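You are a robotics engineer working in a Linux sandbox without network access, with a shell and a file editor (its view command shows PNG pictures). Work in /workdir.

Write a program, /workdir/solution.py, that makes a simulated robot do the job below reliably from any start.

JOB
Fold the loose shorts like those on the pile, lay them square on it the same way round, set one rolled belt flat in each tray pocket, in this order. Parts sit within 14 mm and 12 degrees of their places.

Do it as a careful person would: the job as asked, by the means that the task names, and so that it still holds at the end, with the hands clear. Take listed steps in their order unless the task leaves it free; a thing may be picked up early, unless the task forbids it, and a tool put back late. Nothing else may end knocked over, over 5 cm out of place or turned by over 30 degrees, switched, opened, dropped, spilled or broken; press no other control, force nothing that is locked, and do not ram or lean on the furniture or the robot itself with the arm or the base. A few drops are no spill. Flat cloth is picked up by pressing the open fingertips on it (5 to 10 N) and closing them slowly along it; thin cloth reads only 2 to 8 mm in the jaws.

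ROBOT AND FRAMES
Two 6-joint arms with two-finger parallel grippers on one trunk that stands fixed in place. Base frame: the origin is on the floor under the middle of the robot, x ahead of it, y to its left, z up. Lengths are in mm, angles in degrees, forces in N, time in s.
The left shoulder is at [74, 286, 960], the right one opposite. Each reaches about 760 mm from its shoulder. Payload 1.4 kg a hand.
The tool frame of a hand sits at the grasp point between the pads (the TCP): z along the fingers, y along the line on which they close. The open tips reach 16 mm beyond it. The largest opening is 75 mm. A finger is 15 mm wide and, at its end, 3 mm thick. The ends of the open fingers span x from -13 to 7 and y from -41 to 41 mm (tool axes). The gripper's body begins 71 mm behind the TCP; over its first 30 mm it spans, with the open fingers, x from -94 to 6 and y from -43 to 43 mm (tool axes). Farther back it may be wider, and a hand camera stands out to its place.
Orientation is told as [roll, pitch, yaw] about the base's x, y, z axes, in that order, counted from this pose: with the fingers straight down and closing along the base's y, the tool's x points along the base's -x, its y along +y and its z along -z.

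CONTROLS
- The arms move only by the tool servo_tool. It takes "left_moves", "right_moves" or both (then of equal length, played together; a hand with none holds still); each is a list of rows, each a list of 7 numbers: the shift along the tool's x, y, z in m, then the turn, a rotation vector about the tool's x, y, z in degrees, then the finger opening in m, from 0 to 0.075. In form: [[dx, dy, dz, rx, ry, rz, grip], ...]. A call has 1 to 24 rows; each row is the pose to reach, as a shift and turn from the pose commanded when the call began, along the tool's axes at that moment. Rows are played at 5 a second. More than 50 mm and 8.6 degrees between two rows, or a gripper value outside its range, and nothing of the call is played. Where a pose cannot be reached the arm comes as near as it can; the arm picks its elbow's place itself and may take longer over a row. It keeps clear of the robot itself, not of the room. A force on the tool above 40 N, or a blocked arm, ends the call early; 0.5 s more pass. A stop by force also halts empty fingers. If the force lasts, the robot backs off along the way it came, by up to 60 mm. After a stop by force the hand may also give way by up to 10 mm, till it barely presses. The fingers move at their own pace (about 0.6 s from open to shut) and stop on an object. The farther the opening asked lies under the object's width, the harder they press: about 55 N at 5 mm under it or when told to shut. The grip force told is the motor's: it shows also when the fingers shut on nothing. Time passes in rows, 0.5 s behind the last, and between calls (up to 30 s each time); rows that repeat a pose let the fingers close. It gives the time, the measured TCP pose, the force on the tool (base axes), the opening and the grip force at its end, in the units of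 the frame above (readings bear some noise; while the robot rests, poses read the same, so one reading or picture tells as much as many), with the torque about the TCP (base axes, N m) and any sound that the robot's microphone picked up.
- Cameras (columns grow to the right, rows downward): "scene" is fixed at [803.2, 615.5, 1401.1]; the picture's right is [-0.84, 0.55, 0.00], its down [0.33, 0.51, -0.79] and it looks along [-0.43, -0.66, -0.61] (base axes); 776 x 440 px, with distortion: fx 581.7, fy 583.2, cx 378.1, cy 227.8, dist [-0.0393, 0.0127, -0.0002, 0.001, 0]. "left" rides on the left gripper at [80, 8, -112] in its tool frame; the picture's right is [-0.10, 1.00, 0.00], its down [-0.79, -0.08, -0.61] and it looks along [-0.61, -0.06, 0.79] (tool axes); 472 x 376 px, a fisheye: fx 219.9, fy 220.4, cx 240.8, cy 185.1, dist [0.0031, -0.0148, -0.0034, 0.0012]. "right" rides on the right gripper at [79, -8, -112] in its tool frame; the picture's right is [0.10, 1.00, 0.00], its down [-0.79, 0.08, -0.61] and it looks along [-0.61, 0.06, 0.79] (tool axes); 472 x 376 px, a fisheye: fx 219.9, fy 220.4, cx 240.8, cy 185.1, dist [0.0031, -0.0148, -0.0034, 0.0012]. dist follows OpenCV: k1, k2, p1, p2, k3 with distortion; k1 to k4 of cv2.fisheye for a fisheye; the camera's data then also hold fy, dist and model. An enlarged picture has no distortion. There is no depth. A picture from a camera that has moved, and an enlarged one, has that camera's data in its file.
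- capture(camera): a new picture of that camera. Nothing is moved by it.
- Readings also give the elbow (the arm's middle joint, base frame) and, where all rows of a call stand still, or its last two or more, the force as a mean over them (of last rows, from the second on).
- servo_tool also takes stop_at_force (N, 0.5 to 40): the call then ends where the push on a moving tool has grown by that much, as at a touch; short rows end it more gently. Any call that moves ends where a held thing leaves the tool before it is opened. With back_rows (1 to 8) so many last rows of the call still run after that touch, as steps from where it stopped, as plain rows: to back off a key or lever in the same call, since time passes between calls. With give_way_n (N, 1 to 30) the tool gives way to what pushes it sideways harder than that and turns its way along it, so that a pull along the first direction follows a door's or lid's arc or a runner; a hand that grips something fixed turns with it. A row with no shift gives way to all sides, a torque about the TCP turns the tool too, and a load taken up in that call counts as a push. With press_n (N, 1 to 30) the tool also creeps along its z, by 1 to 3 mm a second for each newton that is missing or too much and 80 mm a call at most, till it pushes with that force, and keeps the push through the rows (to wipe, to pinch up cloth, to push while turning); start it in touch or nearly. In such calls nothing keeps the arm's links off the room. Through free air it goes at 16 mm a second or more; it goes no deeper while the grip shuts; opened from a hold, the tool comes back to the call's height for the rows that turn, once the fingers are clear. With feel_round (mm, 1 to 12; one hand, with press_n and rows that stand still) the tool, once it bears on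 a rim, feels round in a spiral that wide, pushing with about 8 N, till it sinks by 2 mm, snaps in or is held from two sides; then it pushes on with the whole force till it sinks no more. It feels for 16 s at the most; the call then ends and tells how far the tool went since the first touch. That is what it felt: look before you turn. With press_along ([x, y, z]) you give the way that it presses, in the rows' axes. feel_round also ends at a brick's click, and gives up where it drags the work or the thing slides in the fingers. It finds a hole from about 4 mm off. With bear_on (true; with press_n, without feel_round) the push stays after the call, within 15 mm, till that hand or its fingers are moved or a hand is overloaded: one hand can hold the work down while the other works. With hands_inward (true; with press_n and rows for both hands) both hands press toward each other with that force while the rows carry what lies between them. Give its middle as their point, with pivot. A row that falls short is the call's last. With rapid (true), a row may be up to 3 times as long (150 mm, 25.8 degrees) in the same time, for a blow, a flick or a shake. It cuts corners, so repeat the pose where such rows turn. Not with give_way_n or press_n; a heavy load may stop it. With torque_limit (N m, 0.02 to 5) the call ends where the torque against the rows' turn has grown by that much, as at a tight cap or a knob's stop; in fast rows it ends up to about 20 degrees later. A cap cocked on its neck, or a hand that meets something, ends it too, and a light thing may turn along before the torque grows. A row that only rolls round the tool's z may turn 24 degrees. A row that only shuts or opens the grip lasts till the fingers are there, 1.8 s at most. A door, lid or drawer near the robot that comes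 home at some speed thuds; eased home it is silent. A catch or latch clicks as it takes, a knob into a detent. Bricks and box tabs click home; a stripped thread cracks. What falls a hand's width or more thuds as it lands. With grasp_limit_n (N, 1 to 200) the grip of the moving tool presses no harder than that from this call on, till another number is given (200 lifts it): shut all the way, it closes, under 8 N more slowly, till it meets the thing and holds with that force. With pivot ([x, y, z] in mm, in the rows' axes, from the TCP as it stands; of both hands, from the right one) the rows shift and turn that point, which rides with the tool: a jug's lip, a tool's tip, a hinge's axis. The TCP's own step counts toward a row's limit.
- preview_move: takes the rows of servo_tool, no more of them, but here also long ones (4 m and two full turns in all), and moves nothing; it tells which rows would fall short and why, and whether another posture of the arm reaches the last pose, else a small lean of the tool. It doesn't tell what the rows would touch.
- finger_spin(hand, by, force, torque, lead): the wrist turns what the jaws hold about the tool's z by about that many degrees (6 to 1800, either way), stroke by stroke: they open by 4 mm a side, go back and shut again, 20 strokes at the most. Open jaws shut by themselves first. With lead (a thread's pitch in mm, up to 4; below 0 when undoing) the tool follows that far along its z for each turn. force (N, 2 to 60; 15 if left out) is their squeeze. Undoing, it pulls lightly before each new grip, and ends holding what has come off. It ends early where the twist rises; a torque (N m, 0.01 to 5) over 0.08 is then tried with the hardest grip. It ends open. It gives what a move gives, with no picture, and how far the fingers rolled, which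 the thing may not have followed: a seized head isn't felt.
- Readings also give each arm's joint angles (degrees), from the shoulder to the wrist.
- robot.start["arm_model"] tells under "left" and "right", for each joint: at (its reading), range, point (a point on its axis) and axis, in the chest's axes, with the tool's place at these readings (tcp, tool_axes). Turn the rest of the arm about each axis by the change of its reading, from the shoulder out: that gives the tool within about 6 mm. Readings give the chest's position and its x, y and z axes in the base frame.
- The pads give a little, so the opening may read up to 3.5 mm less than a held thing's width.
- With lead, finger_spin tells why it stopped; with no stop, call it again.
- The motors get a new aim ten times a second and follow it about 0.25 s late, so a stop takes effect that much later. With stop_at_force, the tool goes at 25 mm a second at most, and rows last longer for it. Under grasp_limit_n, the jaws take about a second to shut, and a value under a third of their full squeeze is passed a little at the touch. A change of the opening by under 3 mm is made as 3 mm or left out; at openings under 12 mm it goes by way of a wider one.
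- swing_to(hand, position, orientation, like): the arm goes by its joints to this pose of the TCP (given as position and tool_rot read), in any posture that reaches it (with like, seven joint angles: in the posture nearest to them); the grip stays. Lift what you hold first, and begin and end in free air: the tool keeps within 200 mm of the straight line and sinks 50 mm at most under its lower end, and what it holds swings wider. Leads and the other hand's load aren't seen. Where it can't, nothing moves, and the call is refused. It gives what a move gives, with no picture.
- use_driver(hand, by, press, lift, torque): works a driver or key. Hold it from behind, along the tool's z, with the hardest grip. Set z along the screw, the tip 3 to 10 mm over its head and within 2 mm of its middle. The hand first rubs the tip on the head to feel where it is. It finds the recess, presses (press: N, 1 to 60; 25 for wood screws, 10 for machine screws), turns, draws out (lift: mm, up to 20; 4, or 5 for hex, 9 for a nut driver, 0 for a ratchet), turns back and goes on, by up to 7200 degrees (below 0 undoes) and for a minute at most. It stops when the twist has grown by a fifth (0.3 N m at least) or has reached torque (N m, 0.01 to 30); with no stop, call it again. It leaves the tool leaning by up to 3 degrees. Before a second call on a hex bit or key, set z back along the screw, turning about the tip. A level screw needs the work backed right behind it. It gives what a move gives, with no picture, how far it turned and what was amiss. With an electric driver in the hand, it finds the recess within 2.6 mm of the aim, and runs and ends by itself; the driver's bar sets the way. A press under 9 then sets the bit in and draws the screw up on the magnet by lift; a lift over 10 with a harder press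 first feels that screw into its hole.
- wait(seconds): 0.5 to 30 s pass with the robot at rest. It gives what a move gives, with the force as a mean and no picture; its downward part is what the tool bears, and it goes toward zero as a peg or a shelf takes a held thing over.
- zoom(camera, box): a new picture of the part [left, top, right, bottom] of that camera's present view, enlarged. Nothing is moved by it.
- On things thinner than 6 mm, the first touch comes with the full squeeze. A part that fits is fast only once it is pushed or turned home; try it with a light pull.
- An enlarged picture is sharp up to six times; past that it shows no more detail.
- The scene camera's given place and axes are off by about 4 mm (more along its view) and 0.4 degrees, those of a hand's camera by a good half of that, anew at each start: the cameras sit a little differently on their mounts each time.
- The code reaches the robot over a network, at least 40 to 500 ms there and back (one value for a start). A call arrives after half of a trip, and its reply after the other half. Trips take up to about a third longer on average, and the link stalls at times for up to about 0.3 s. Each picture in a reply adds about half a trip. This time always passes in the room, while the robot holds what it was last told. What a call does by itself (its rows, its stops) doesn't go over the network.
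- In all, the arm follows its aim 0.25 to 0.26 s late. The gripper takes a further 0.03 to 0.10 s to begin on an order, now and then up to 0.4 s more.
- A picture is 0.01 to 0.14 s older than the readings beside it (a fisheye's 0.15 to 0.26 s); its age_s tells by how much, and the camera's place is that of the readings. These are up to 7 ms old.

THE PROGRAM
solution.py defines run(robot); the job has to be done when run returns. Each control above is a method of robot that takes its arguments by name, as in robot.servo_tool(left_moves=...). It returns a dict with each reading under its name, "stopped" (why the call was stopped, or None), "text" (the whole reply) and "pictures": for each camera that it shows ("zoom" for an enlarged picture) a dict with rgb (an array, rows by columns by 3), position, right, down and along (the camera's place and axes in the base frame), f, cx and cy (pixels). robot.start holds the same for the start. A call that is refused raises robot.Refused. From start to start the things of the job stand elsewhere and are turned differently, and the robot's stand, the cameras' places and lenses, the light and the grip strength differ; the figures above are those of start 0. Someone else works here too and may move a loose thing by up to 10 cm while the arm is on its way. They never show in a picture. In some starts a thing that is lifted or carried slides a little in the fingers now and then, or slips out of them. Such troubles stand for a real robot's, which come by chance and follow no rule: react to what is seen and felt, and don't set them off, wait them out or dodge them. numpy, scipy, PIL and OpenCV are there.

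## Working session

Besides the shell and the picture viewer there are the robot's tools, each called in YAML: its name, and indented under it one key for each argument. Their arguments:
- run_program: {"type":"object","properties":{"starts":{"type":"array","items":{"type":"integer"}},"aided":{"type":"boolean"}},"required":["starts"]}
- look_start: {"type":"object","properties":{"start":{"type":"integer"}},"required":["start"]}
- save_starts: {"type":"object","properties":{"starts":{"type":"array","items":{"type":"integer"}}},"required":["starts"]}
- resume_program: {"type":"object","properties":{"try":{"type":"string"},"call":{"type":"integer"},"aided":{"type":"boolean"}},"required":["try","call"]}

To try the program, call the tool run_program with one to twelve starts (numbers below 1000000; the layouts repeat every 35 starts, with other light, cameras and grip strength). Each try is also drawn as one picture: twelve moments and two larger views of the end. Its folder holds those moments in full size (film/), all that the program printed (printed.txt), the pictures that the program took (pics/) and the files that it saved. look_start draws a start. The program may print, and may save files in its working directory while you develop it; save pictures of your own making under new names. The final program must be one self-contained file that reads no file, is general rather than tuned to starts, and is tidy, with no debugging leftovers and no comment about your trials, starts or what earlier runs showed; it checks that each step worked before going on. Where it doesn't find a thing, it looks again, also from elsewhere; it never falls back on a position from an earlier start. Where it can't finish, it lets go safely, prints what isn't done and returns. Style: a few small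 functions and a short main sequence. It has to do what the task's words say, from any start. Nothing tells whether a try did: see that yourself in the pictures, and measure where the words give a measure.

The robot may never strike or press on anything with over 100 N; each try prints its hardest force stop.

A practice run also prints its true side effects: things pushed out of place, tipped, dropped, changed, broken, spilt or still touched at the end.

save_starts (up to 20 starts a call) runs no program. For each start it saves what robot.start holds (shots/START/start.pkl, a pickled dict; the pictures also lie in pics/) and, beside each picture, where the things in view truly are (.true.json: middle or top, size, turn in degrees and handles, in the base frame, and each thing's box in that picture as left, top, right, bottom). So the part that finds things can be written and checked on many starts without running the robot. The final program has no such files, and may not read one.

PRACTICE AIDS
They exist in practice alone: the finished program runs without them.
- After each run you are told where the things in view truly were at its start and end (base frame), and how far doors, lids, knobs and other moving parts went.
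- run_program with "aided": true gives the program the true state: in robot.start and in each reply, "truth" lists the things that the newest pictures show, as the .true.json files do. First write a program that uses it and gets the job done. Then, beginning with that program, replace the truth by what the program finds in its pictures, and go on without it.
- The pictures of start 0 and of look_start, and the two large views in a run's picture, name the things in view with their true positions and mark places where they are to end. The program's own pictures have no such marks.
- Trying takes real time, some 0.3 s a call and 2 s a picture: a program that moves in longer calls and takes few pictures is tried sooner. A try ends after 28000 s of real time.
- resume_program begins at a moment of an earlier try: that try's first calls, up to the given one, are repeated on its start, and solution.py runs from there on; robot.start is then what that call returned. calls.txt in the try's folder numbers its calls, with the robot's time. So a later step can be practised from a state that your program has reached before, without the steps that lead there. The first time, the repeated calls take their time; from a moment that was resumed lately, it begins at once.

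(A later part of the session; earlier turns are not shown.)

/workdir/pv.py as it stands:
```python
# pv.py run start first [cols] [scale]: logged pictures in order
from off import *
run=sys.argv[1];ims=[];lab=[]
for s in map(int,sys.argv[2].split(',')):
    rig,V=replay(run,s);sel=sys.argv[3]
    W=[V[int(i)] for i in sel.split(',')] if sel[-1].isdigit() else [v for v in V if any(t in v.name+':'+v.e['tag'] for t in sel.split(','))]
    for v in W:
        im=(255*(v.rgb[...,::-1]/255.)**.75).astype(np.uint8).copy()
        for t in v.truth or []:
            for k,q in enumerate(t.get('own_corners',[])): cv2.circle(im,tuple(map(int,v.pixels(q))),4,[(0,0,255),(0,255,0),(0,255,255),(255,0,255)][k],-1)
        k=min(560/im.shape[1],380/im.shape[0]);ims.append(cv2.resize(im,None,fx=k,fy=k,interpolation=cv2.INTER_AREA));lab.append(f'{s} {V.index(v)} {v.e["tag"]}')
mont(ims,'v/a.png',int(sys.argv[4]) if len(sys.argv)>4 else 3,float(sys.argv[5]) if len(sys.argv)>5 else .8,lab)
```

run_program:
  starts: [36,38,56,74,41,69]
  aided: true

```text
start 36: the program ran to its end; ended at 581 s after 405 calls; force stops 0; side effects: none; picture: runs/088_start36/film.png
truly, at the start (base frame, mm): blue work shorts middle [444.0, 148.0, 773.0], its own corners (two of the hem, then the upper outer ends) [[395.0, 148.0, 741.0], [431.0, 39.0, 741.0], [539.0, 53.0, 747.0], [533.0, 178.0, 742.0]], the middle of its top edge [489.0, 85.0, 741.0], 18% lying open; orange tray middle [676.0, -133.0, 751.0], turned 76.0 degrees; rolled belt middle [535.0, -155.0, 758.0], turned 87.0 degrees; rolled belt middle [409.0, -327.0, 758.0], turned -90.0 degrees; rolled belt middle [328.0, -203.0, 758.0], turned 162.0 degrees; rolled belt middle [423.0, -213.0, 758.0], turned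 -161.0 degrees; clip body middle [320.0, -460.0, 759.0], turned -86.0 degrees; clip body middle [405.0, -464.0, 759.0], turned -97.0 degrees; clip body middle [490.0, -468.0, 759.0], turned -81.0 degrees; lot tag middle [565.0, -460.0, 759.0], turned -82.0 degrees
truly, at the end (base frame, mm): blue work shorts middle [481.0, 185.0, 748.0], its own corners (two of the hem, then the upper outer ends) [[323.0, -11.0, 741.0], [307.0, -10.0, 764.0], [693.0, 179.0, 786.0], [698.0, 191.0, 752.0]], the middle of its top edge [669.0, 345.0, 751.0], 45% lying open; orange tray middle [352.0, -341.0, 751.0], turned 90.0 degrees; rolled belt middle [556.0, -325.0, 758.0], turned 67.0 degrees; rolled belt middle [476.0, -360.0, 758.0], turned -88.0 degrees; rolled belt middle [480.0, -276.0, 758.0], turned 145.0 degrees; rolled belt middle [558.0, -241.0, 758.0], turned -171.0 degrees; folded work shorts middle [473.0, 581.0, 764.0], turned -91.0 degrees; folded work shorts middle [465.0, 570.0, 748.0], turned -94.0 degrees
", line 1359, in take_middle
    raise Trouble('the halved shorts could not be taken up')
<run_path>.Trouble: the halved shorts could not be taken up

start 38: the program ran to its end; ended at 495 s after 349 calls; force stops 1, the hardest at 40 N; side effects: none; picture: runs/088_start38/film.png
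truly, at the start (base frame, mm): blue work shorts middle [500.0, 282.0, 773.0], its own corners (two of the hem, then the upper outer ends) [[452.0, 279.0, 741.0], [494.0, 173.0, 741.0], [601.0, 194.0, 747.0], [587.0, 319.0, 742.0]], the middle of its top edge [549.0, 222.0, 741.0], 18% lying open; orange tray middle [614.0, -12.0, 751.0], turned 131.0 degrees; rolled belt middle [330.0, -115.0, 758.0], turned 165.0 degrees; rolled belt middle [430.0, -13.0, 758.0], turned -158.0 degrees; rolled belt middle [313.0, -243.0, 758.0], turned -153.0 degrees; rolled belt middle [508.0, -263.0, 758.0], turned 67.0 degrees; clip body middle [320.0, -360.0, 759.0], turned -86.0 degrees; clip body middle [405.0, -364.0, 759.0], turned -97.0 degrees; clip body middle [490.0, -368.0, 759.0], turned -81.0 degrees
truly, at the end (base frame, mm): blue work shorts middle [489.0, 164.0, 748.0], its own corners (two of the hem, then the upper outer ends) [[317.0, -18.0, 741.0], [321.0, -41.0, 755.0], [716.0, 157.0, 749.0], [675.0, 197.0, 741.0]], the middle of its top edge [675.0, 336.0, 752.0], 47% lying open; orange tray middle [677.0, -261.0, 751.0], turned 90.0 degrees; rolled belt middle [567.0, -483.0, 758.0], turned 110.0 degrees; rolled belt middle [565.0, -568.0, 758.0], turned 137.0 degrees; rolled belt middle [425.0, -286.0, 758.0], turned -163.0 degrees; rolled belt middle [508.0, -263.0, 758.0], turned 67.0 degrees; lot tag middle [565.0, -360.0, 759.0], turned -82.0 degrees; folded work shorts middle [517.0, 650.0, 764.0], turned -79.0 degrees; clip body middle [490.0, -368.0, 759.0], turned -81.0 degrees; folded work shorts middle [515.0, 644.0, 748.0], turned -81.0 degrees; clip body middle [405.0, -364.0, 759.0], turned -97.0 degrees; clip body middle [320.0, -360.0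, 759.0], turned -86.0 degrees
", line 1359, in take_middle
    raise Trouble('the halved shorts could not be taken up')
<run_path>.Trouble: the halved shorts could not be taken up

start 56: the program ran to its end; ended at 696 s after 520 calls; force stops 2, the hardest at 45 N; side effects: none; picture: runs/088_start56/film.png
truly, at the start (base frame, mm): blue work shorts middle [585.0, 247.0, 773.0], its own corners (two of the hem, then the upper outer ends) [[537.0, 251.0, 741.0], [563.0, 140.0, 741.0], [672.0, 145.0, 747.0], [676.0, 270.0, 742.0]], the middle of its top edge [625.0, 180.0, 741.0], 18% lying open; orange tray middle [646.0, -152.0, 751.0], turned -175.0 degrees; rolled belt middle [499.0, 32.0, 758.0], turned -143.0 degrees; rolled belt middle [377.0, -104.0, 758.0], turned -85.0 degrees; rolled belt middle [593.0, -330.0, 758.0], turned 21.0 degrees; rolled belt middle [389.0, -337.0, 758.0], turned -75.0 degrees; clip body middle [370.0, -410.0, 759.0], turned -86.0 degrees; clip body middle [455.0, -414.0, 759.0], turned -97.0 degrees; clip body middle [540.0, -418.0, 759.0], turned -81.0 degrees
truly, at the end (base frame, mm): blue work shorts middle [502.0, 600.0, 784.0], its own corners (two of the hem, then the upper outer ends) [[654.0, 491.0, 776.0], [627.0, 470.0, 761.0], [612.0, 571.0, 825.0], [590.0, 572.0, 780.0]], the middle of its top edge [601.0, 735.0, 782.0], 28% lying open; orange tray middle [645.0, -150.0, 751.0], turned -175.0 degrees; rolled belt middle [607.0, -115.0, 762.0], turned -150.0 degrees; rolled belt middle [684.0, -183.0, 762.0], turned -106.0 degrees; rolled belt middle [677.0, -110.0, 762.0], turned 42.0 degrees; rolled belt middle [611.0, -191.0, 762.0], turned -58.0 degrees; clip body middle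 [370.0, -410.0, 759.0], turned -86.0 degrees; clip body middle [455.0, -414.0, 759.0], turned -97.0 degrees; clip body middle [540.0, -418.0, 759.0], turned -81.0 degrees; folded work shorts middle [511.0, 585.0, 764.0], turned -80.0 degrees; folded work shorts middle [507.0, 577.0, 748.0], turned -83.0 degrees; looped wire rope middle [380.0, -715.0, 759.0], turned -90.0 degrees; lot tag middle [615.0, -410.0, 759.0], turned -82.0 degrees; rope rest middle [380.0, -700.0, 747.0], turned -90.0 degrees

start 74: the program ran to its end; ended at 655 s after 489 calls; force stops 6, the hardest at 52 N; side effects: none; picture: runs/088_start74/film.png
truly, at the start (base frame, mm): blue work shorts middle [482.0, 461.0, 773.0], its own corners (two of the hem, then the upper outer ends) [[434.0, 459.0, 741.0], [472.0, 351.0, 741.0], [580.0, 368.0, 747.0], [570.0, 494.0, 742.0]], the middle of its top edge [529.0, 399.0, 741.0], 18% lying open; orange tray middle [530.0, 102.0, 751.0], turned -158.0 degrees; rolled belt middle [285.0, 20.0, 758.0], turned -75.0 degrees; rolled belt middle [454.0, -127.0, 758.0], turned 79.0 degrees; rolled belt middle [346.0, 235.0, 758.0], turned 89.0 degrees; rolled belt middle [377.0, 70.0, 758.0], turned 173.0 degrees; clip body middle [270.0, -210.0, 759.0], turned -86.0 degrees; clip body middle [355.0, -214.0, 759.0], turned -97.0 degrees; clip body middle [440.0, -218.0, 759.0], turned -81.0 degrees; lot tag middle [515.0, -210.0, 759.0], turned -82.0 degrees
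truly, at the end (base frame, mm): blue work shorts middle [479.0, 839.0, 783.0], its own corners (two of the hem, then the upper outer ends) [[580.0, 688.0, 762.0], [537.0, 667.0, 774.0], [609.0, 805.0, 810.0], [612.0, 802.0, 790.0]], the middle of its top edge [610.0, 973.0, 782.0], 31% lying open; orange tray middle [678.0, -196.0, 751.0], turned -180.0 degrees; rolled belt middle [512.0, -327.0, 758.0], turned -132.0 degrees; rolled belt middle [513.0, -412.0, 758.0], turned 41.0 degrees; rolled belt middle [520.0, -575.0, 758.0], turned -4.0 degrees; rolled belt middle [513.0, -494.0, 758.0], turned 100.0 degrees; looped wire rope middle [280.0, -515.0, 759.0], turned -90.0 degrees; rope rest middle [280.0, -500.0, 747.0], turned -90.0 degrees
^^^^^^^
  File "solution.py", line 922, in move_tray
    raise Trouble('the tray could not be moved')
<run_path>.Trouble: the tray could not be moved

start 41: the program ran to its end; ended at 449 s after 279 calls; force stops 0; side effects: work shorts is still touched; picture: runs/088_start41/film.png
truly, at the start (base frame, mm): blue work shorts middle [404.0, 463.0, 773.0], its own corners (two of the hem, then the upper outer ends) [[358.0, 479.0, 741.0], [358.0, 364.0, 741.0], [465.0, 344.0, 747.0], [498.0, 465.0, 742.0]], the middle of its top edge [427.0, 389.0, 741.0], 18% lying open; orange tray middle [599.0, 197.0, 751.0], turned -8.0 degrees; rolled belt middle [391.0, 131.0, 758.0], turned 175.0 degrees; rolled belt middle [455.0, -28.0, 758.0], turned 33.0 degrees; rolled belt middle [309.0, -52.0, 758.0], turned 38.0 degrees; rolled belt middle [603.0, 49.0, 758.0], turned -49.0 degrees; looped wire rope middle [330.0, -515.0, 759.0], turned -90.0 degrees; rope rest middle [330.0, -500.0, 747.0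], turned -90.0 degrees; clip body middle [320.0, -210.0, 759.0], turned -86.0 degrees; clip body middle [405.0, -214.0, 759.0], turned -97.0 degrees; clip body middle [490.0, -218.0, 759.0], turned -81.0 degrees; lot tag middle [565.0, -210.0, 759.0], turned -82.0 degrees
truly, at the end (base frame, mm): blue work shorts middle [570.0, 124.0, 751.0], its own corners (two of the hem, then the upper outer ends) [[326.0, 130.0, 742.0], [526.0, -109.0, 780.0], [557.0, 190.0, 741.0], [706.0, 370.0, 747.0]], the middle of its top edge [525.0, 294.0, 742.0], 52% lying open; orange tray middle [694.0, -197.0, 751.0], turned 0.0 degrees; rolled belt middle [565.0, -505.0, 758.0], turned 100.0 degrees; rolled belt middle [569.0, -423.0, 758.0], turned -15.0 degrees; rolled belt middle [564.0, -335.0, 758.0], turned -12.0 degrees; rolled belt middle [567.0, -589.0, 758.0], turned -112.0 degrees; lot tag middle [565.0, -210.0, 759.0], turned -82.0 degrees; clip body middle [490.0, -218.0, 759.0], turned -81.0 degrees; clip body middle [405.0, -214.0, 759.0], turned -97.0 degrees
le "solution.py", line 1307, in take_spine
    raise Trouble('the inseams could not be pinched')
<run_path>.Trouble: the inseams could not be pinched

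start 69: the program ran to its end; ended at 803 s after 501 calls; force stops 1, the hardest at 50 N; side effects: none; picture: runs/088_start69/film.png
truly, at the start (base frame, mm): blue work shorts middle [348.0, 417.0, 773.0], its own corners (two of the hem, then the upper outer ends) [[300.0, 415.0, 741.0], [342.0, 308.0, 741.0], [449.0, 329.0, 747.0], [435.0, 453.0, 742.0]], the middle of its top edge [397.0, 357.0, 741.0], 18% lying open; orange tray middle [597.0, -38.0, 751.0], turned 92.0 degrees; rolled belt middle [507.0, 123.0, 758.0], turned -3.0 degrees; rolled belt middle [272.0, -118.0, 758.0], turned -91.0 degrees; rolled belt middle [387.0, -27.0, 758.0], turned -105.0 degrees; rolled belt middle [356.0, 198.0, 758.0], turned 155.0 degrees; looped wire rope middle [280.0, -515.0, 759.0], turned -90.0 degrees; rope rest middle [280.0, -500.0, 747.0], turned -90.0 degrees; clip body middle [270.0, -210.0, 759.0], turned -86.0 degrees; clip body middle [355.0, -214.0, 759.0], turned -97.0 degrees; clip body middle [440.0, -218.0, 759.0], turned -81.0 degrees; lot tag middle [515.0, -210.0, 759.0], turned -82.0 degrees; leaflet middle [689.0, -500.0, 873.0], turned -90.0 degrees; clip saddle middle [275.0, -780.0, 744.0], turned -96.0 degrees; clip saddle middle [360.0, -780.0, 744.0], turned -85.0 degrees
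truly, at the end (base frame, mm): blue work shorts middle [450.0, 903.0, 785.0], its own corners (two of the hem, then the upper outer ends) [[548.0, 772.0, 794.0], [539.0, 772.0, 784.0], [587.0, 849.0, 802.0], [591.0, 837.0, 790.0]], the middle of its top edge [596.0, 1013.0, 773.0], 28% lying open; orange tray middle [600.0, -36.0, 751.0], turned 93.0 degrees; rolled belt middle [636.0, 0.0, 762.0], turned -19.0 degrees; rolled belt middle [566.0, -75.0, 762.0], turned -108.0 degrees; rolled belt middle [562.0, 0.0, 762.0], turned -113.0 degrees; rolled belt middle [637.0, -73.0, 762.0], turned 117.0 degrees; looped wire rope middle [280.0, -515.0, 759.0], turned -90.0 degrees; rope rest middle [280.0, -500.0, 747.0], turned -90.0 degrees; clip body middle [355.0, -214.0, 759.0], turned -97.0 degrees; clip body middle [440.0, -218.0, 759.0], turned -81.0 degrees; clip body middle [270.0, -210.0, 759.0], turned -86.0 degrees; leaflet middle [689.0, -500.0, 873.0], turned -90.0 degrees; lot tag middle [515.0, -210.0, 759.0], turned -82.0 degrees
```

```bash
cd /workdir; cat > sm.sh <<'EOF'
#!/bin/bash
r=$1;shift
for s in "$@"; do echo "--- $s"; grep -E "^(flat|half|folded|RESULT|TROUBLE|turn|left_b|.*Trouble:|.*Error)|lie_of|!!|scoop|^      w|     sc" runs/${r}_start$s/out.txt | sed -z 's/\n      w/ w/g' | sed 's/ 740\. *\]/]/g; s/; the commanded pose is now the measured one//; s/servo_tool//; s/ hand out of reach, approached as far as the arm can//' | cut -c1-200; done
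EOF
chmod +x sm.sh; ./sm.sh 088 36 38 56 74 41 69; python3 pv.py 088 36,38,56,74,41,69 left_behind 4 .9
```

```text
--- 36
      w 2.3 29.5 w 2.2 8.3
flat [[-371, 251, 7], [-458, -268, 15], [0, -170, 20], [10, 192, 6], [-224, 10, 3]] [721.0, 110.0, 742.0] 0.89 776.0 [[10, 192], [-434, 211], [-460, -272], [2, -177]] w 0.0 2.5 w 0.0 4.3 w 4.9 4.3
half [[-474, -211, -14], [-492, -207, 5], [-17, -173, 12], [-36, -147, -14], [-237, -90, -7]] [697.0, 335.0, 755.0] 0.48 774.0 [[3, 7], [-440, 44], [-492, -207], [-17, -177]]
     sc {'rows': 5, 'hold': 1, 'push': 3} l e=[-1.5  2.2 -2.9] F=[-0.7  0.4  4.3] T=-1.1 r e=[-0.4 -0.2  5.2] F=[-2.9 -0.8  4.6] T=-1.4
     sc {'rows': 8, 'hold': 1} l e=[-0.6  3.4 -5. ] F=[1.8 1.6 0.7] T=-5.1 r e=[ 5.  -1.7  4.7] F=[ 3.2  0.2 -2. ] T=-0.1
477 scoop ( {left:([463.2 305.1 742. ] R) right:([513.5  46.3 739. ] R)} 45 28) -> True w 4.0 4.0
left_behind False 4.0
     sc {'rows': 5, 'hold': 1, 'push': 3} l e=[-1.8  4.  -2.7] F=[-2.1 -0.4  2.8] T=-0.2 r e=[-3.8 -3.1  0.3] F=[-3.9 -1.   4.2] T=5.6
     sc {'rows': 8, 'hold': 1} l e=[-0.5  6.3 -5.1] F=[ 2.4  2.6 -0.1] T=-3.9 r e=[ 0.7 -3.3 11.6] F=[ 1.8 -0.2 -0.5] T=7.9
509 scoop ( {left:([463.7 302.7 742. ] R) right:([512.8  50.2 745. ] R)} 45 34) -> True w 4.1 3.1
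left_behind False 3.1
     sc {'rows': 5, 'hold': 1, 'push': 3} l e=[-1.1  3.3 -0.2] F=[-5.  -2.1  4.4] T=-0.4 r e=[-2.3 -0.2  5.4] F=[-3.7 -2.1  5.8] T=-2.1
     sc {'rows': 8, 'hold': 1} l e=[ 0.2  2.6 -5. ] F=[2.4 2.8 0. ] T=-1.6 r e=[ 3.5 -2.8  4.6] F=[-3.5 -2.4  2.1] T=-0.7
539 scoop ( {left:([462.  311.6 742. ] R) right:([510.8  60.2 739. ] R)} 45 40) -> True w 3.8 4.1
left_behind True 4.1
     sc {'rows': 5, 'hold': 1, 'push': 3} l e=[-1.1  2.1  0.8] F=[-3.5 -1.5  4.8] T=-1.1 r e=[-2.8 -2.8  5.4] F=[-7.  -3.6  7.8] T=-2.7
     sc {'rows': 8, 'hold': 1} l e=[-1.4  1.2 -4.6] F=[ 2.   1.4 -1.8] T=-1.4 r e=[ 1.2 -3.8  5.2] F=[-3.4 -1.4  1.2] T=-1.3
571 scoop ( {left:([461.2 315.5 742. ] R) right:([509.6  66.3 739. ] R)} 45 40) -> True w 4.1 4.1
left_behind True 4.1
<run_path>.Trouble: the halved shorts could not be taken up
--- 38
      w 3.8 30.2 w 2.4 5.1
flat [[-393, 253, 6], [-454, -277, 14], [2, -186, 9], [8, 181, 8], [-224, 0, 3]] [718.0, 125.0, 742.0] 0.91 779.0 [[4, 186], [-427, 242], [-456, -281], [2, -186]] w 0.0 0.0 w 0.0 3.8 w 4.9 3.5
half [[-465, -224, -17], [-476, -244, -3], [-12, -180, -10], [-46, -130, -17], [-235, -107, -10]] [692.0, 346.0, 758.0] 0.49 768.0 [[0, 0], [-441, 32], [-476, -244], [-12, -180]]
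     sc {'rows': 5, 'hold': 1, 'push': 3} l e=[-2.5  1.4 -2.7] F=[-2.4 -1.9  4.8] T=-2.5 r e=[-2.   0.   2.6] F=[-1.4 -1.4  5.7] T=0.4
     sc {'rows': 8, 'hold': 1} l e=[ 2.4  6.7 -5. ] F=[5.3 6.8 0. ] T=-6.2 r e=[ 2.1 -2.7  1.7] F=[-2.9 -0.9  1.9] T=-1.0
397 scoop ( {left:([460.5 297.3 742. ] R) right:([512.3  30.8 739. ] R)} 45 28) -> True w 4.3 3.8
left_behind True 3.8
     sc {'rows': 5, 'hold': 1, 'push': 3} l e=[-3.1  1.6 -2.7] F=[-2.1 -1.6  3.9] T=-1.7 r e=[-3.  -1.8 -3. ] F=[-3.2 -0.7  4.4] T=-1.6
     sc {'rows': 8, 'hold': 1} l e=[ 1.7  3.4 -5. ] F=[ 3.   2.1 -0.2] T=-5.4 r e=[ 0.1 -2.8 -0.3] F=[-2.5 -0.5  1.8] T=-2.7
426 scoop ( {left:([463.1 283.8 742. ] R) right:([516.   11.6 745. ] R)} 45 34) -> True w 4.3 3.5
left_behind False 3.5
     sc {'rows': 5, 'hold': 1, 'push': 3} l e=[-1.5  2.4 -2.5] F=[-1.  -1.1  2.5] T=-2.4 r e=[-4.  -1.   2.9] F=[ 1.8 -0.9  1.9] T=-1.2
   !! 452.5  stopped in row 9 (left hand): the force on the tool passed its limit at 40 N (the readings are from after the stop) []
     sc {'rows': 8, 'hold': 1} l e=[0. 0. 0.] F=[-0.6 -0.9  0.9] T=0.0 r e=[0. 0. 0.] F=[ 4.9  2.  -1.3] T=0.0
     sc {'rows': 3, 'hold': 1} l e=[ 0.1  2.3 -2.8] F=[ 1.8  1.9 -2.2] T=0.0 r e=[ 1.2 -5.8 -1.7] F=[ 3.2  0.2 -0.9] T=0.0
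457 scoop ( {left:([463.3 283.1 742. ] R) right:([513.6  23.9 739. ] R)} 45 40) -> True w 4.3 4.1
left_behind True 4.1
     sc {'rows': 5, 'hold': 1, 'push': 3} l e=[-1.2  1.8 -2.8] F=[-1.2 -0.4  3.8] T=-2.3 r e=[-0.7 -1.   2.8] F=[-8.4  0.   5.5] T=-0.3
     sc {'rows': 8, 'hold': 1} l e=[ 1.8  5.8 -5.3] F=[1.  3.2 0.7] T=-6.0 r e=[ 1.9 -1.7  2.1] F=[-3.8 -2.4  1.2] T=-1.5
486 scoop ( {left:([463.2 283.5 742. ] R) right:([513.6  24.3 739. ] R)} 45 40) -> True w 4.3 4.1
left_behind True 4.1
<run_path>.Trouble: the halved shorts could not be taken up
--- 56
      w 2.4 30.1 w 2.2 6.8
flat [[-458, 277, 6], [-456, -256, -4], [-3, -173, 22], [7, 182, 2], [-227, 9, 1]] [720.0, 113.0, 742.0] 0.9 764.0 [[-3, 193], [-459, 285], [-453, -264], [0, -180]] w 0.0 0.0 w 0.0 5.3 w 7.0 5.3
half [[-499, -205, -23], [-491, -207, 13], [-20, -177, 7], [-56, -127, -11], [-245, -101, -5]] [684.0, 337.0, 752.0] 0.47 774.0 [[0, 0], [-439, 31], [-503, -216], [-22, -179]]
     sc {'rows': 5, 'hold': 1, 'push': 3} l e=[-2.7  1.8  0.7] F=[-2.4 -1.6  4.6] T=-0.9 r e=[-1.7 -2.4  5.3] F=[-3.5 -1.3  5.9] T=-0.2
     sc {'rows': 8, 'hold': 1} l e=[ 1.6  3.4 -1.7] F=[ 0.3  1.9 -0.6] T=-1.2 r e=[ 1.8 -4.6  4.7] F=[-4.7 -2.2  2.3] T=1.1
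415 scoop ( {left:([460. 290. 742.] R) right:([508.9  38.6 739. ] R)} 45 28) -> True w 3.7 4.2
left_behind False 4.2
     sc {'rows': 5, 'hold': 1, 'push': 3} l e=[-2.5  0.9  0.6] F=[-1.7  0.4  5.2] T=-2.2 r e=[-4.8 -2.  -0.3] F=[-9.6 -4.2  7.6] T=-1.7
     sc {'rows': 8, 'hold': 1} l e=[ 1.6  3.  -2. ] F=[2.  1.6 0.1] T=-2.6 r e=[-0.2 -4.   1.6] F=[ 0.3 -0.9 -0.1] T=0.1
444 scoop ( {left:([460.7 286.5 742. ] R) right:([505.9  54.  745. ] R)} 45 34) -> True w 7.0 4.4
left_behind False 4.4
     sc {'rows': 5, 'hold': 1, 'push': 3} l e=[-0.5  2.1  0.8] F=[-2.3  0.8  5. ] T=-0.6 r e=[-1.3 -2.1  4.8] F=[-9.2 -3.5  8.5] T=-0.9
     sc {'rows': 8, 'hold': 1} l e=[ 0.5  0.9 -1.7] F=[ 0.9 -0.3 -0.4] T=-0.8 r e=[ 5.  -4.3  4.9] F=[-3.  -1.3  1.1] T=-0.1
473 scoop ( {left:([458.9 295.4 742. ] R) right:([504.4  61.3 739. ] R)} 45 40) -> True w 6.8 4.4
left_behind False 4.4
   !! 486.5  None ["right: row 1 (row 1: the arm can't take that pose from this posture; short by 0.0 mm and 3.0 degrees)"]
folded [[13, -249, 11], [-24, -253, -1], [3, -169, 35], [-40, -158, 6], [-121, -120, 11]] [597.0, 216.0, 742.0] 0.27 788.0 [[0, 0], [-239, -7], [-229, -258], [10, -256]]
502 lie_of (..) -> ([507.5 592.7] 9.1 [275.  300.9])
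510 lie_of (..) -> ([476.9  87.5] 2.3 [253.4 271.2])
     sc {'rows': 5, 'hold': 1, 'push': 3} l e=[-11.1   4.7  -1.2] F=[-10.9   6.5  23.3] T=-1.5
   !! 520.4  stopped in row 6 (left hand): the force on the tool passed its limit at 45 N (the readings are from after the stop) []
     sc {'rows': 8, 'hold': 1} l e=[0. 0. 0.] F=[0.  0.2 3.4] T=0.0
   !! 521.8  stopped in row 4 (left hand): the force on the tool passed its limit at 44 N (the readings are from after the stop) []
     sc {'rows': 3, 'hold': 1} l e=[0. 0. 0.] F=[-0.2  0.2  0.8] T=0.0
     sc {'rows': 3, 'hold': 1} l e=[-35.5   3.  -11.5] F=[-16.7   5.5  22.8] T=0.0
526 scoop ( {left:([351.8 173.1 743. ] R)} 70 8) -> True w 7.7 0.0
turn expected -82.1 seen -78.1 rigid -73.9 [661.1 399.2 810. ]
turn expected -33.6 seen -37.6 rigid -35.6 [648.  547.9 810. ]
turn expected -14.4 seen -13.4 rigid -11.1 [558.5 620.  810. ]
turn expected 3.1 seen 1.1 rigid 8.1 [459.1 628.1 810. ]
556 lie_of (..) -> ([507.5 592.7] 9.1 [275.  300.9])
570 lie_of (..) -> ([506.9 593.8] 9.9 [267.1 292.5])
RESULT centre [-6, 16, 20] corners [[115, 132, 18], [-124, 138, 28], [-124, -112, 17], [120, -124, 0]] own [[125, -117, 12], [94, -133, -3], [97, -31, 61], [76, -27, 16]] neck [115, 132, 18] 825.0 0.2
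--- 74
   !! 249.1  stopped in row 1 (right hand): the force on the tool passed its limit at 40 N (the readings are from after the stop) [] w 2.4 29.9 w 2.4 2.7
flat [[-431, 251, 2], [-460, -249, 16], [-7, -171, 4], [10, 193, 7], [-226, 15, 3]] [725.0, 156.0, 742.0] 0.91 778.0 [[10, 193], [-446, 261], [-461, -261], [-4, -179]] w 0.0 2.2 w 0.0 3.2 w 4.9 3.2
half [[-475, -224, -16], [-480, -211, 4], [-16, -169, -11], [-46, -123, -16], [-237, -101, -9]] [690.0, 388.0, 757.0] 0.46 779.0 [[2, 0], [-438, 32], [-475, -236], [-13, -176]]
     sc {'rows': 5, 'hold': 1, 'push': 3} l e=[ 0.7  2.9 -0.2] F=[-1.9 -1.4  4.1] T=-0.8 r e=[-3.8 -3.9 -3.9] F=[-2.6 -0.7  4.4] T=0.7
     sc {'rows': 8, 'hold': 1} l e=[ 3.2  6.2 -2.6] F=[1.4 4.7 2. ] T=-2.0 r e=[-0.1 -3.9 -0.6] F=[-2.3 -1.2  1.3] T=-3.3
451 scoop ( {left:([460.4 342.5 742. ] R) right:([510.3  86.1 739. ] R)} 45 28) -> True w 3.7 3.6
left_behind False 3.6
folded [[-27, -273, -6], [-91, -266, -12], [9, -172, 7], [-17, -158, -11], [-135, -133, -1]] [623.0, 290.0, 754.0] 0.31 781.0 [[2, 0], [-260, -24], [-248, -285], [-32, -283]]
480 lie_of (..) -> ([494.5 842.8] 4.7 [271.4 305.4])
489 lie_of (..) -> ([494.4 143.7] 2.1 [275.6 293.9])
     sc {'rows': 5, 'hold': 1, 'push': 3} l e=[-13.   2.  -3.] F=[-10.6   3.5  19.3] T=0.0
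   !! 498.2  stopped in row 5 (left hand): the force on the tool passed its limit at 46 N (the readings are from after the stop) []
     sc {'rows': 8, 'hold': 1} l e=[0. 0. 0.] F=[-0.7  0.1  4.1] T=0.0
   !! 499.5  stopped in row 4 (left hand): the force on the tool passed its limit at 52 N (the readings are from after the stop) []
     sc {'rows': 3, 'hold': 1} l e=[0. 0. 0.] F=[ 0.6 -0.6  2.2] T=0.0
     sc {'rows': 3, 'hold': 1} l e=[-0.3  0.2  1.3] F=[-1.9  0.8 -1.8] T=0.0
504 scoop ( {left:([355.8 240.7 743. ] R)} 70 8) -> True w 3.2 0.0
turn expected -54.8 seen -62.8 rigid -60.2 [629.6 613.9 810. ]
turn expected -24.5 seen -30.5 rigid -31.8 [596.  773.8 810. ]
turn expected -16.6 seen -8.6 rigid -10.6 [530.5 864.6 810. ]
turn expected 11.3 seen 9.3 rigid 13.1 [409.2 865.7 810. ]
531 lie_of (..) -> ([494.5 842.8] 4.7 [271.4 305.4])
546 lie_of (..) -> ([490.4 826.7] 2.7 [281.6 328.9])
RESULT centre [-15, 4, 19] corners [[130, 123, 18], [-127, 132, 21], [-142, -127, 14], [63, -167, -7]] own [[70, -157, -2], [25, -174, 10], [111, -44, 46], [114, -47, 26]] neck [130, 123, 18] 816.0 0.
   !! 566.2  stopped in row 1 (right hand): the force on the tool passed its limit at 40 N (the readings are from after the stop) []
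   !! 611.2  stopped in row 3 (right hand): the held thing left the tool []
   !! 615.6 swing_to stopped (right hand): the force on the tool passed its limit at 40 N (the readings are from after the stop) ['stopped (right hand): the force on the tool passed its limit at 40 N 
   !! 634.1  stopped in row 1 (right hand): the force on the tool passed its limit at 40 N (the readings are from after the stop) []
<run_path>.Trouble: the tray could not be moved
--- 41
      w 3.2 30.2 w 3.2 2.4
flat [[-206, -158, 0], [-11, -416, 30], [29, -105, -1], [182, 73, 5], [37, -173, 9]] [525.0, 295.0, 742.0] 0.53 796.0 [[192, 72], [-214, -148], [15, -425], [189, -330]]
   !! 389.7  stopped in row 7 (right hand): the arm was blocked [] w 0.0 74.8
   !! 397.2  None ['right: row 18 (row 18: joint 6 at its end (1 is at the shoulder); short by 3.0 mm and 2.0 degrees)']
   !! 410.4  stopped in row 7 (right hand): the arm was blocked [] w 0.0 72.1
   !! 428.3  stopped in row 7 (right hand): the arm was blocked [] w 0.0 72.4
   !! 445.9  stopped in row 7 (right hand): the arm was blocked [] w 0.0 72.1
<run_path>.Trouble: the inseams could not be pinched
--- 69
      w 3.4 30.0 w 3.1 6.1
flat [[-447, 247, 17], [-448, -270, 6], [6, -188, 5], [9, 181, 7], [-222, -3, 4]] [718.0, 166.0, 741.0] 0.91 779.0 [[5, 186], [-444, 258], [-449, -281], [6, -188]] w 0.0 0.0 w 0.0 4.0 w 7.8 4.0
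half [[-481, -201, 8], [-475, -192, 31], [-13, -171, 4], [-40, -131, -5], [-234, -95, 2]] [688.0, 371.0, 746.0] 0.46 790.0 [[0, 8], [-423, 43], [-478, -210], [-13, -171]]
     sc {'rows': 5, 'hold': 1, 'push': 3} l e=[-0.7  2.1 -2.1] F=[-2.4 -1.4  3.3] T=-2.1 r e=[-1.5 -3.2  1. ] F=[-3.3 -1.6  4.3] T=0.7
     sc {'rows': 8, 'hold': 1} l e=[ 2.   8.6 -4.5] F=[1.2 2.6 0.5] T=-5.2 r e=[ 3.7 -4.5  1. ] F=[ 8.4  2.7 -2.6] T=-2.3
492 scoop ( {left:([461.  326.2 742. ] R) right:([510.  74. 739.] R)} 45 28) -> False w 4.2 1.9
     sc {'rows': 5, 'hold': 1, 'push': 3} l e=[-2.7  1.2 -2.2] F=[-3.5 -1.2  5.4] T=-1.4 r e=[-3.3 -1.8  0.9] F=[-3.9 -1.6  5.1] T=0.3
     sc {'rows': 8, 'hold': 1} l e=[-0.2  6.  -4.6] F=[2.2 3.7 0.5] T=-4.6 r e=[ 1.7 -2.9 -0.1] F=[-3.8 -2.6  1.6] T=-2.7
523 scoop ( {left:([462.7 317.4 742. ] R) right:([507.2  88.6 739. ] R)} 45 34) -> True w 4.8 6.5
left_behind False 6.5
folded [[-33, -250, 5], [-69, -224, -1], [13, -169, 25], [4, -165, 3], [-136, -124, 13]] [614.0, 277.0, 742.0] 0.28 790.0 [[-2, 10], [-268, -34], [-218, -269], [-36, -262]]
561 lie_of (..) -> ([446.6 881.2] 0.3 [264.5 298.9])
572 lie_of (..) -> ([487.1 144.3] 7.8 [277.8 273.6])
     sc {'rows': 5, 'hold': 1, 'push': 3} l e=[-12.4   2.8  -4.2] F=[-10.1   4.6  24.1] T=-2.7
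   !! 583.4  stopped in row 4 (left hand): the force on the tool passed its limit at 50 N (the readings are from after the stop) []
     sc {'rows': 8, 'hold': 1} l e=[0. 0. 0.] F=[-0.9  0.2  3.1] T=0.0
     sc {'rows': 3, 'hold': 1} l e=[-36.4  -1.8 -11.7] F=[-19.3   5.5  27.5] T=0.0
     sc {'rows': 3, 'hold': 1} l e=[-36.2  -2.1 -14.8] F=[-12.7   4.4  19.6] T=0.0
590 scoop ( {left:([338.2 216.6 743. ] R)} 70 8) -> True w 4.2 0.0
turn expected -53.8 seen -65.8 rigid -67.3 [564.8 636.9 810. ]
turn expected -35.2 seen -48.2 rigid -48.9 [545.3 780.2 810. ]
turn expected -28.3 seen -24.3 rigid -23.4 [479.7 906.4 810. ]
turn expected -5.1 seen -9.1 rigid 2.0 [372.6 912.2 810. ]
625 lie_of (..) -> ([446.6 881.2] 0.3 [264.5 298.9])
643 lie_of (..) -> ([453. 884.] 0.0 [286. 292.])
RESULT centre [1, 23, 21] corners [[148, 140, 9], [-116, 142, 20], [-109, -96, 20], [95, -123, 27]] own [[97, -110, 30], [88, -110, 20], [137, -33, 38], [141, -45, 26]] neck [149, 130, 9] 822.0 0.28 [
```

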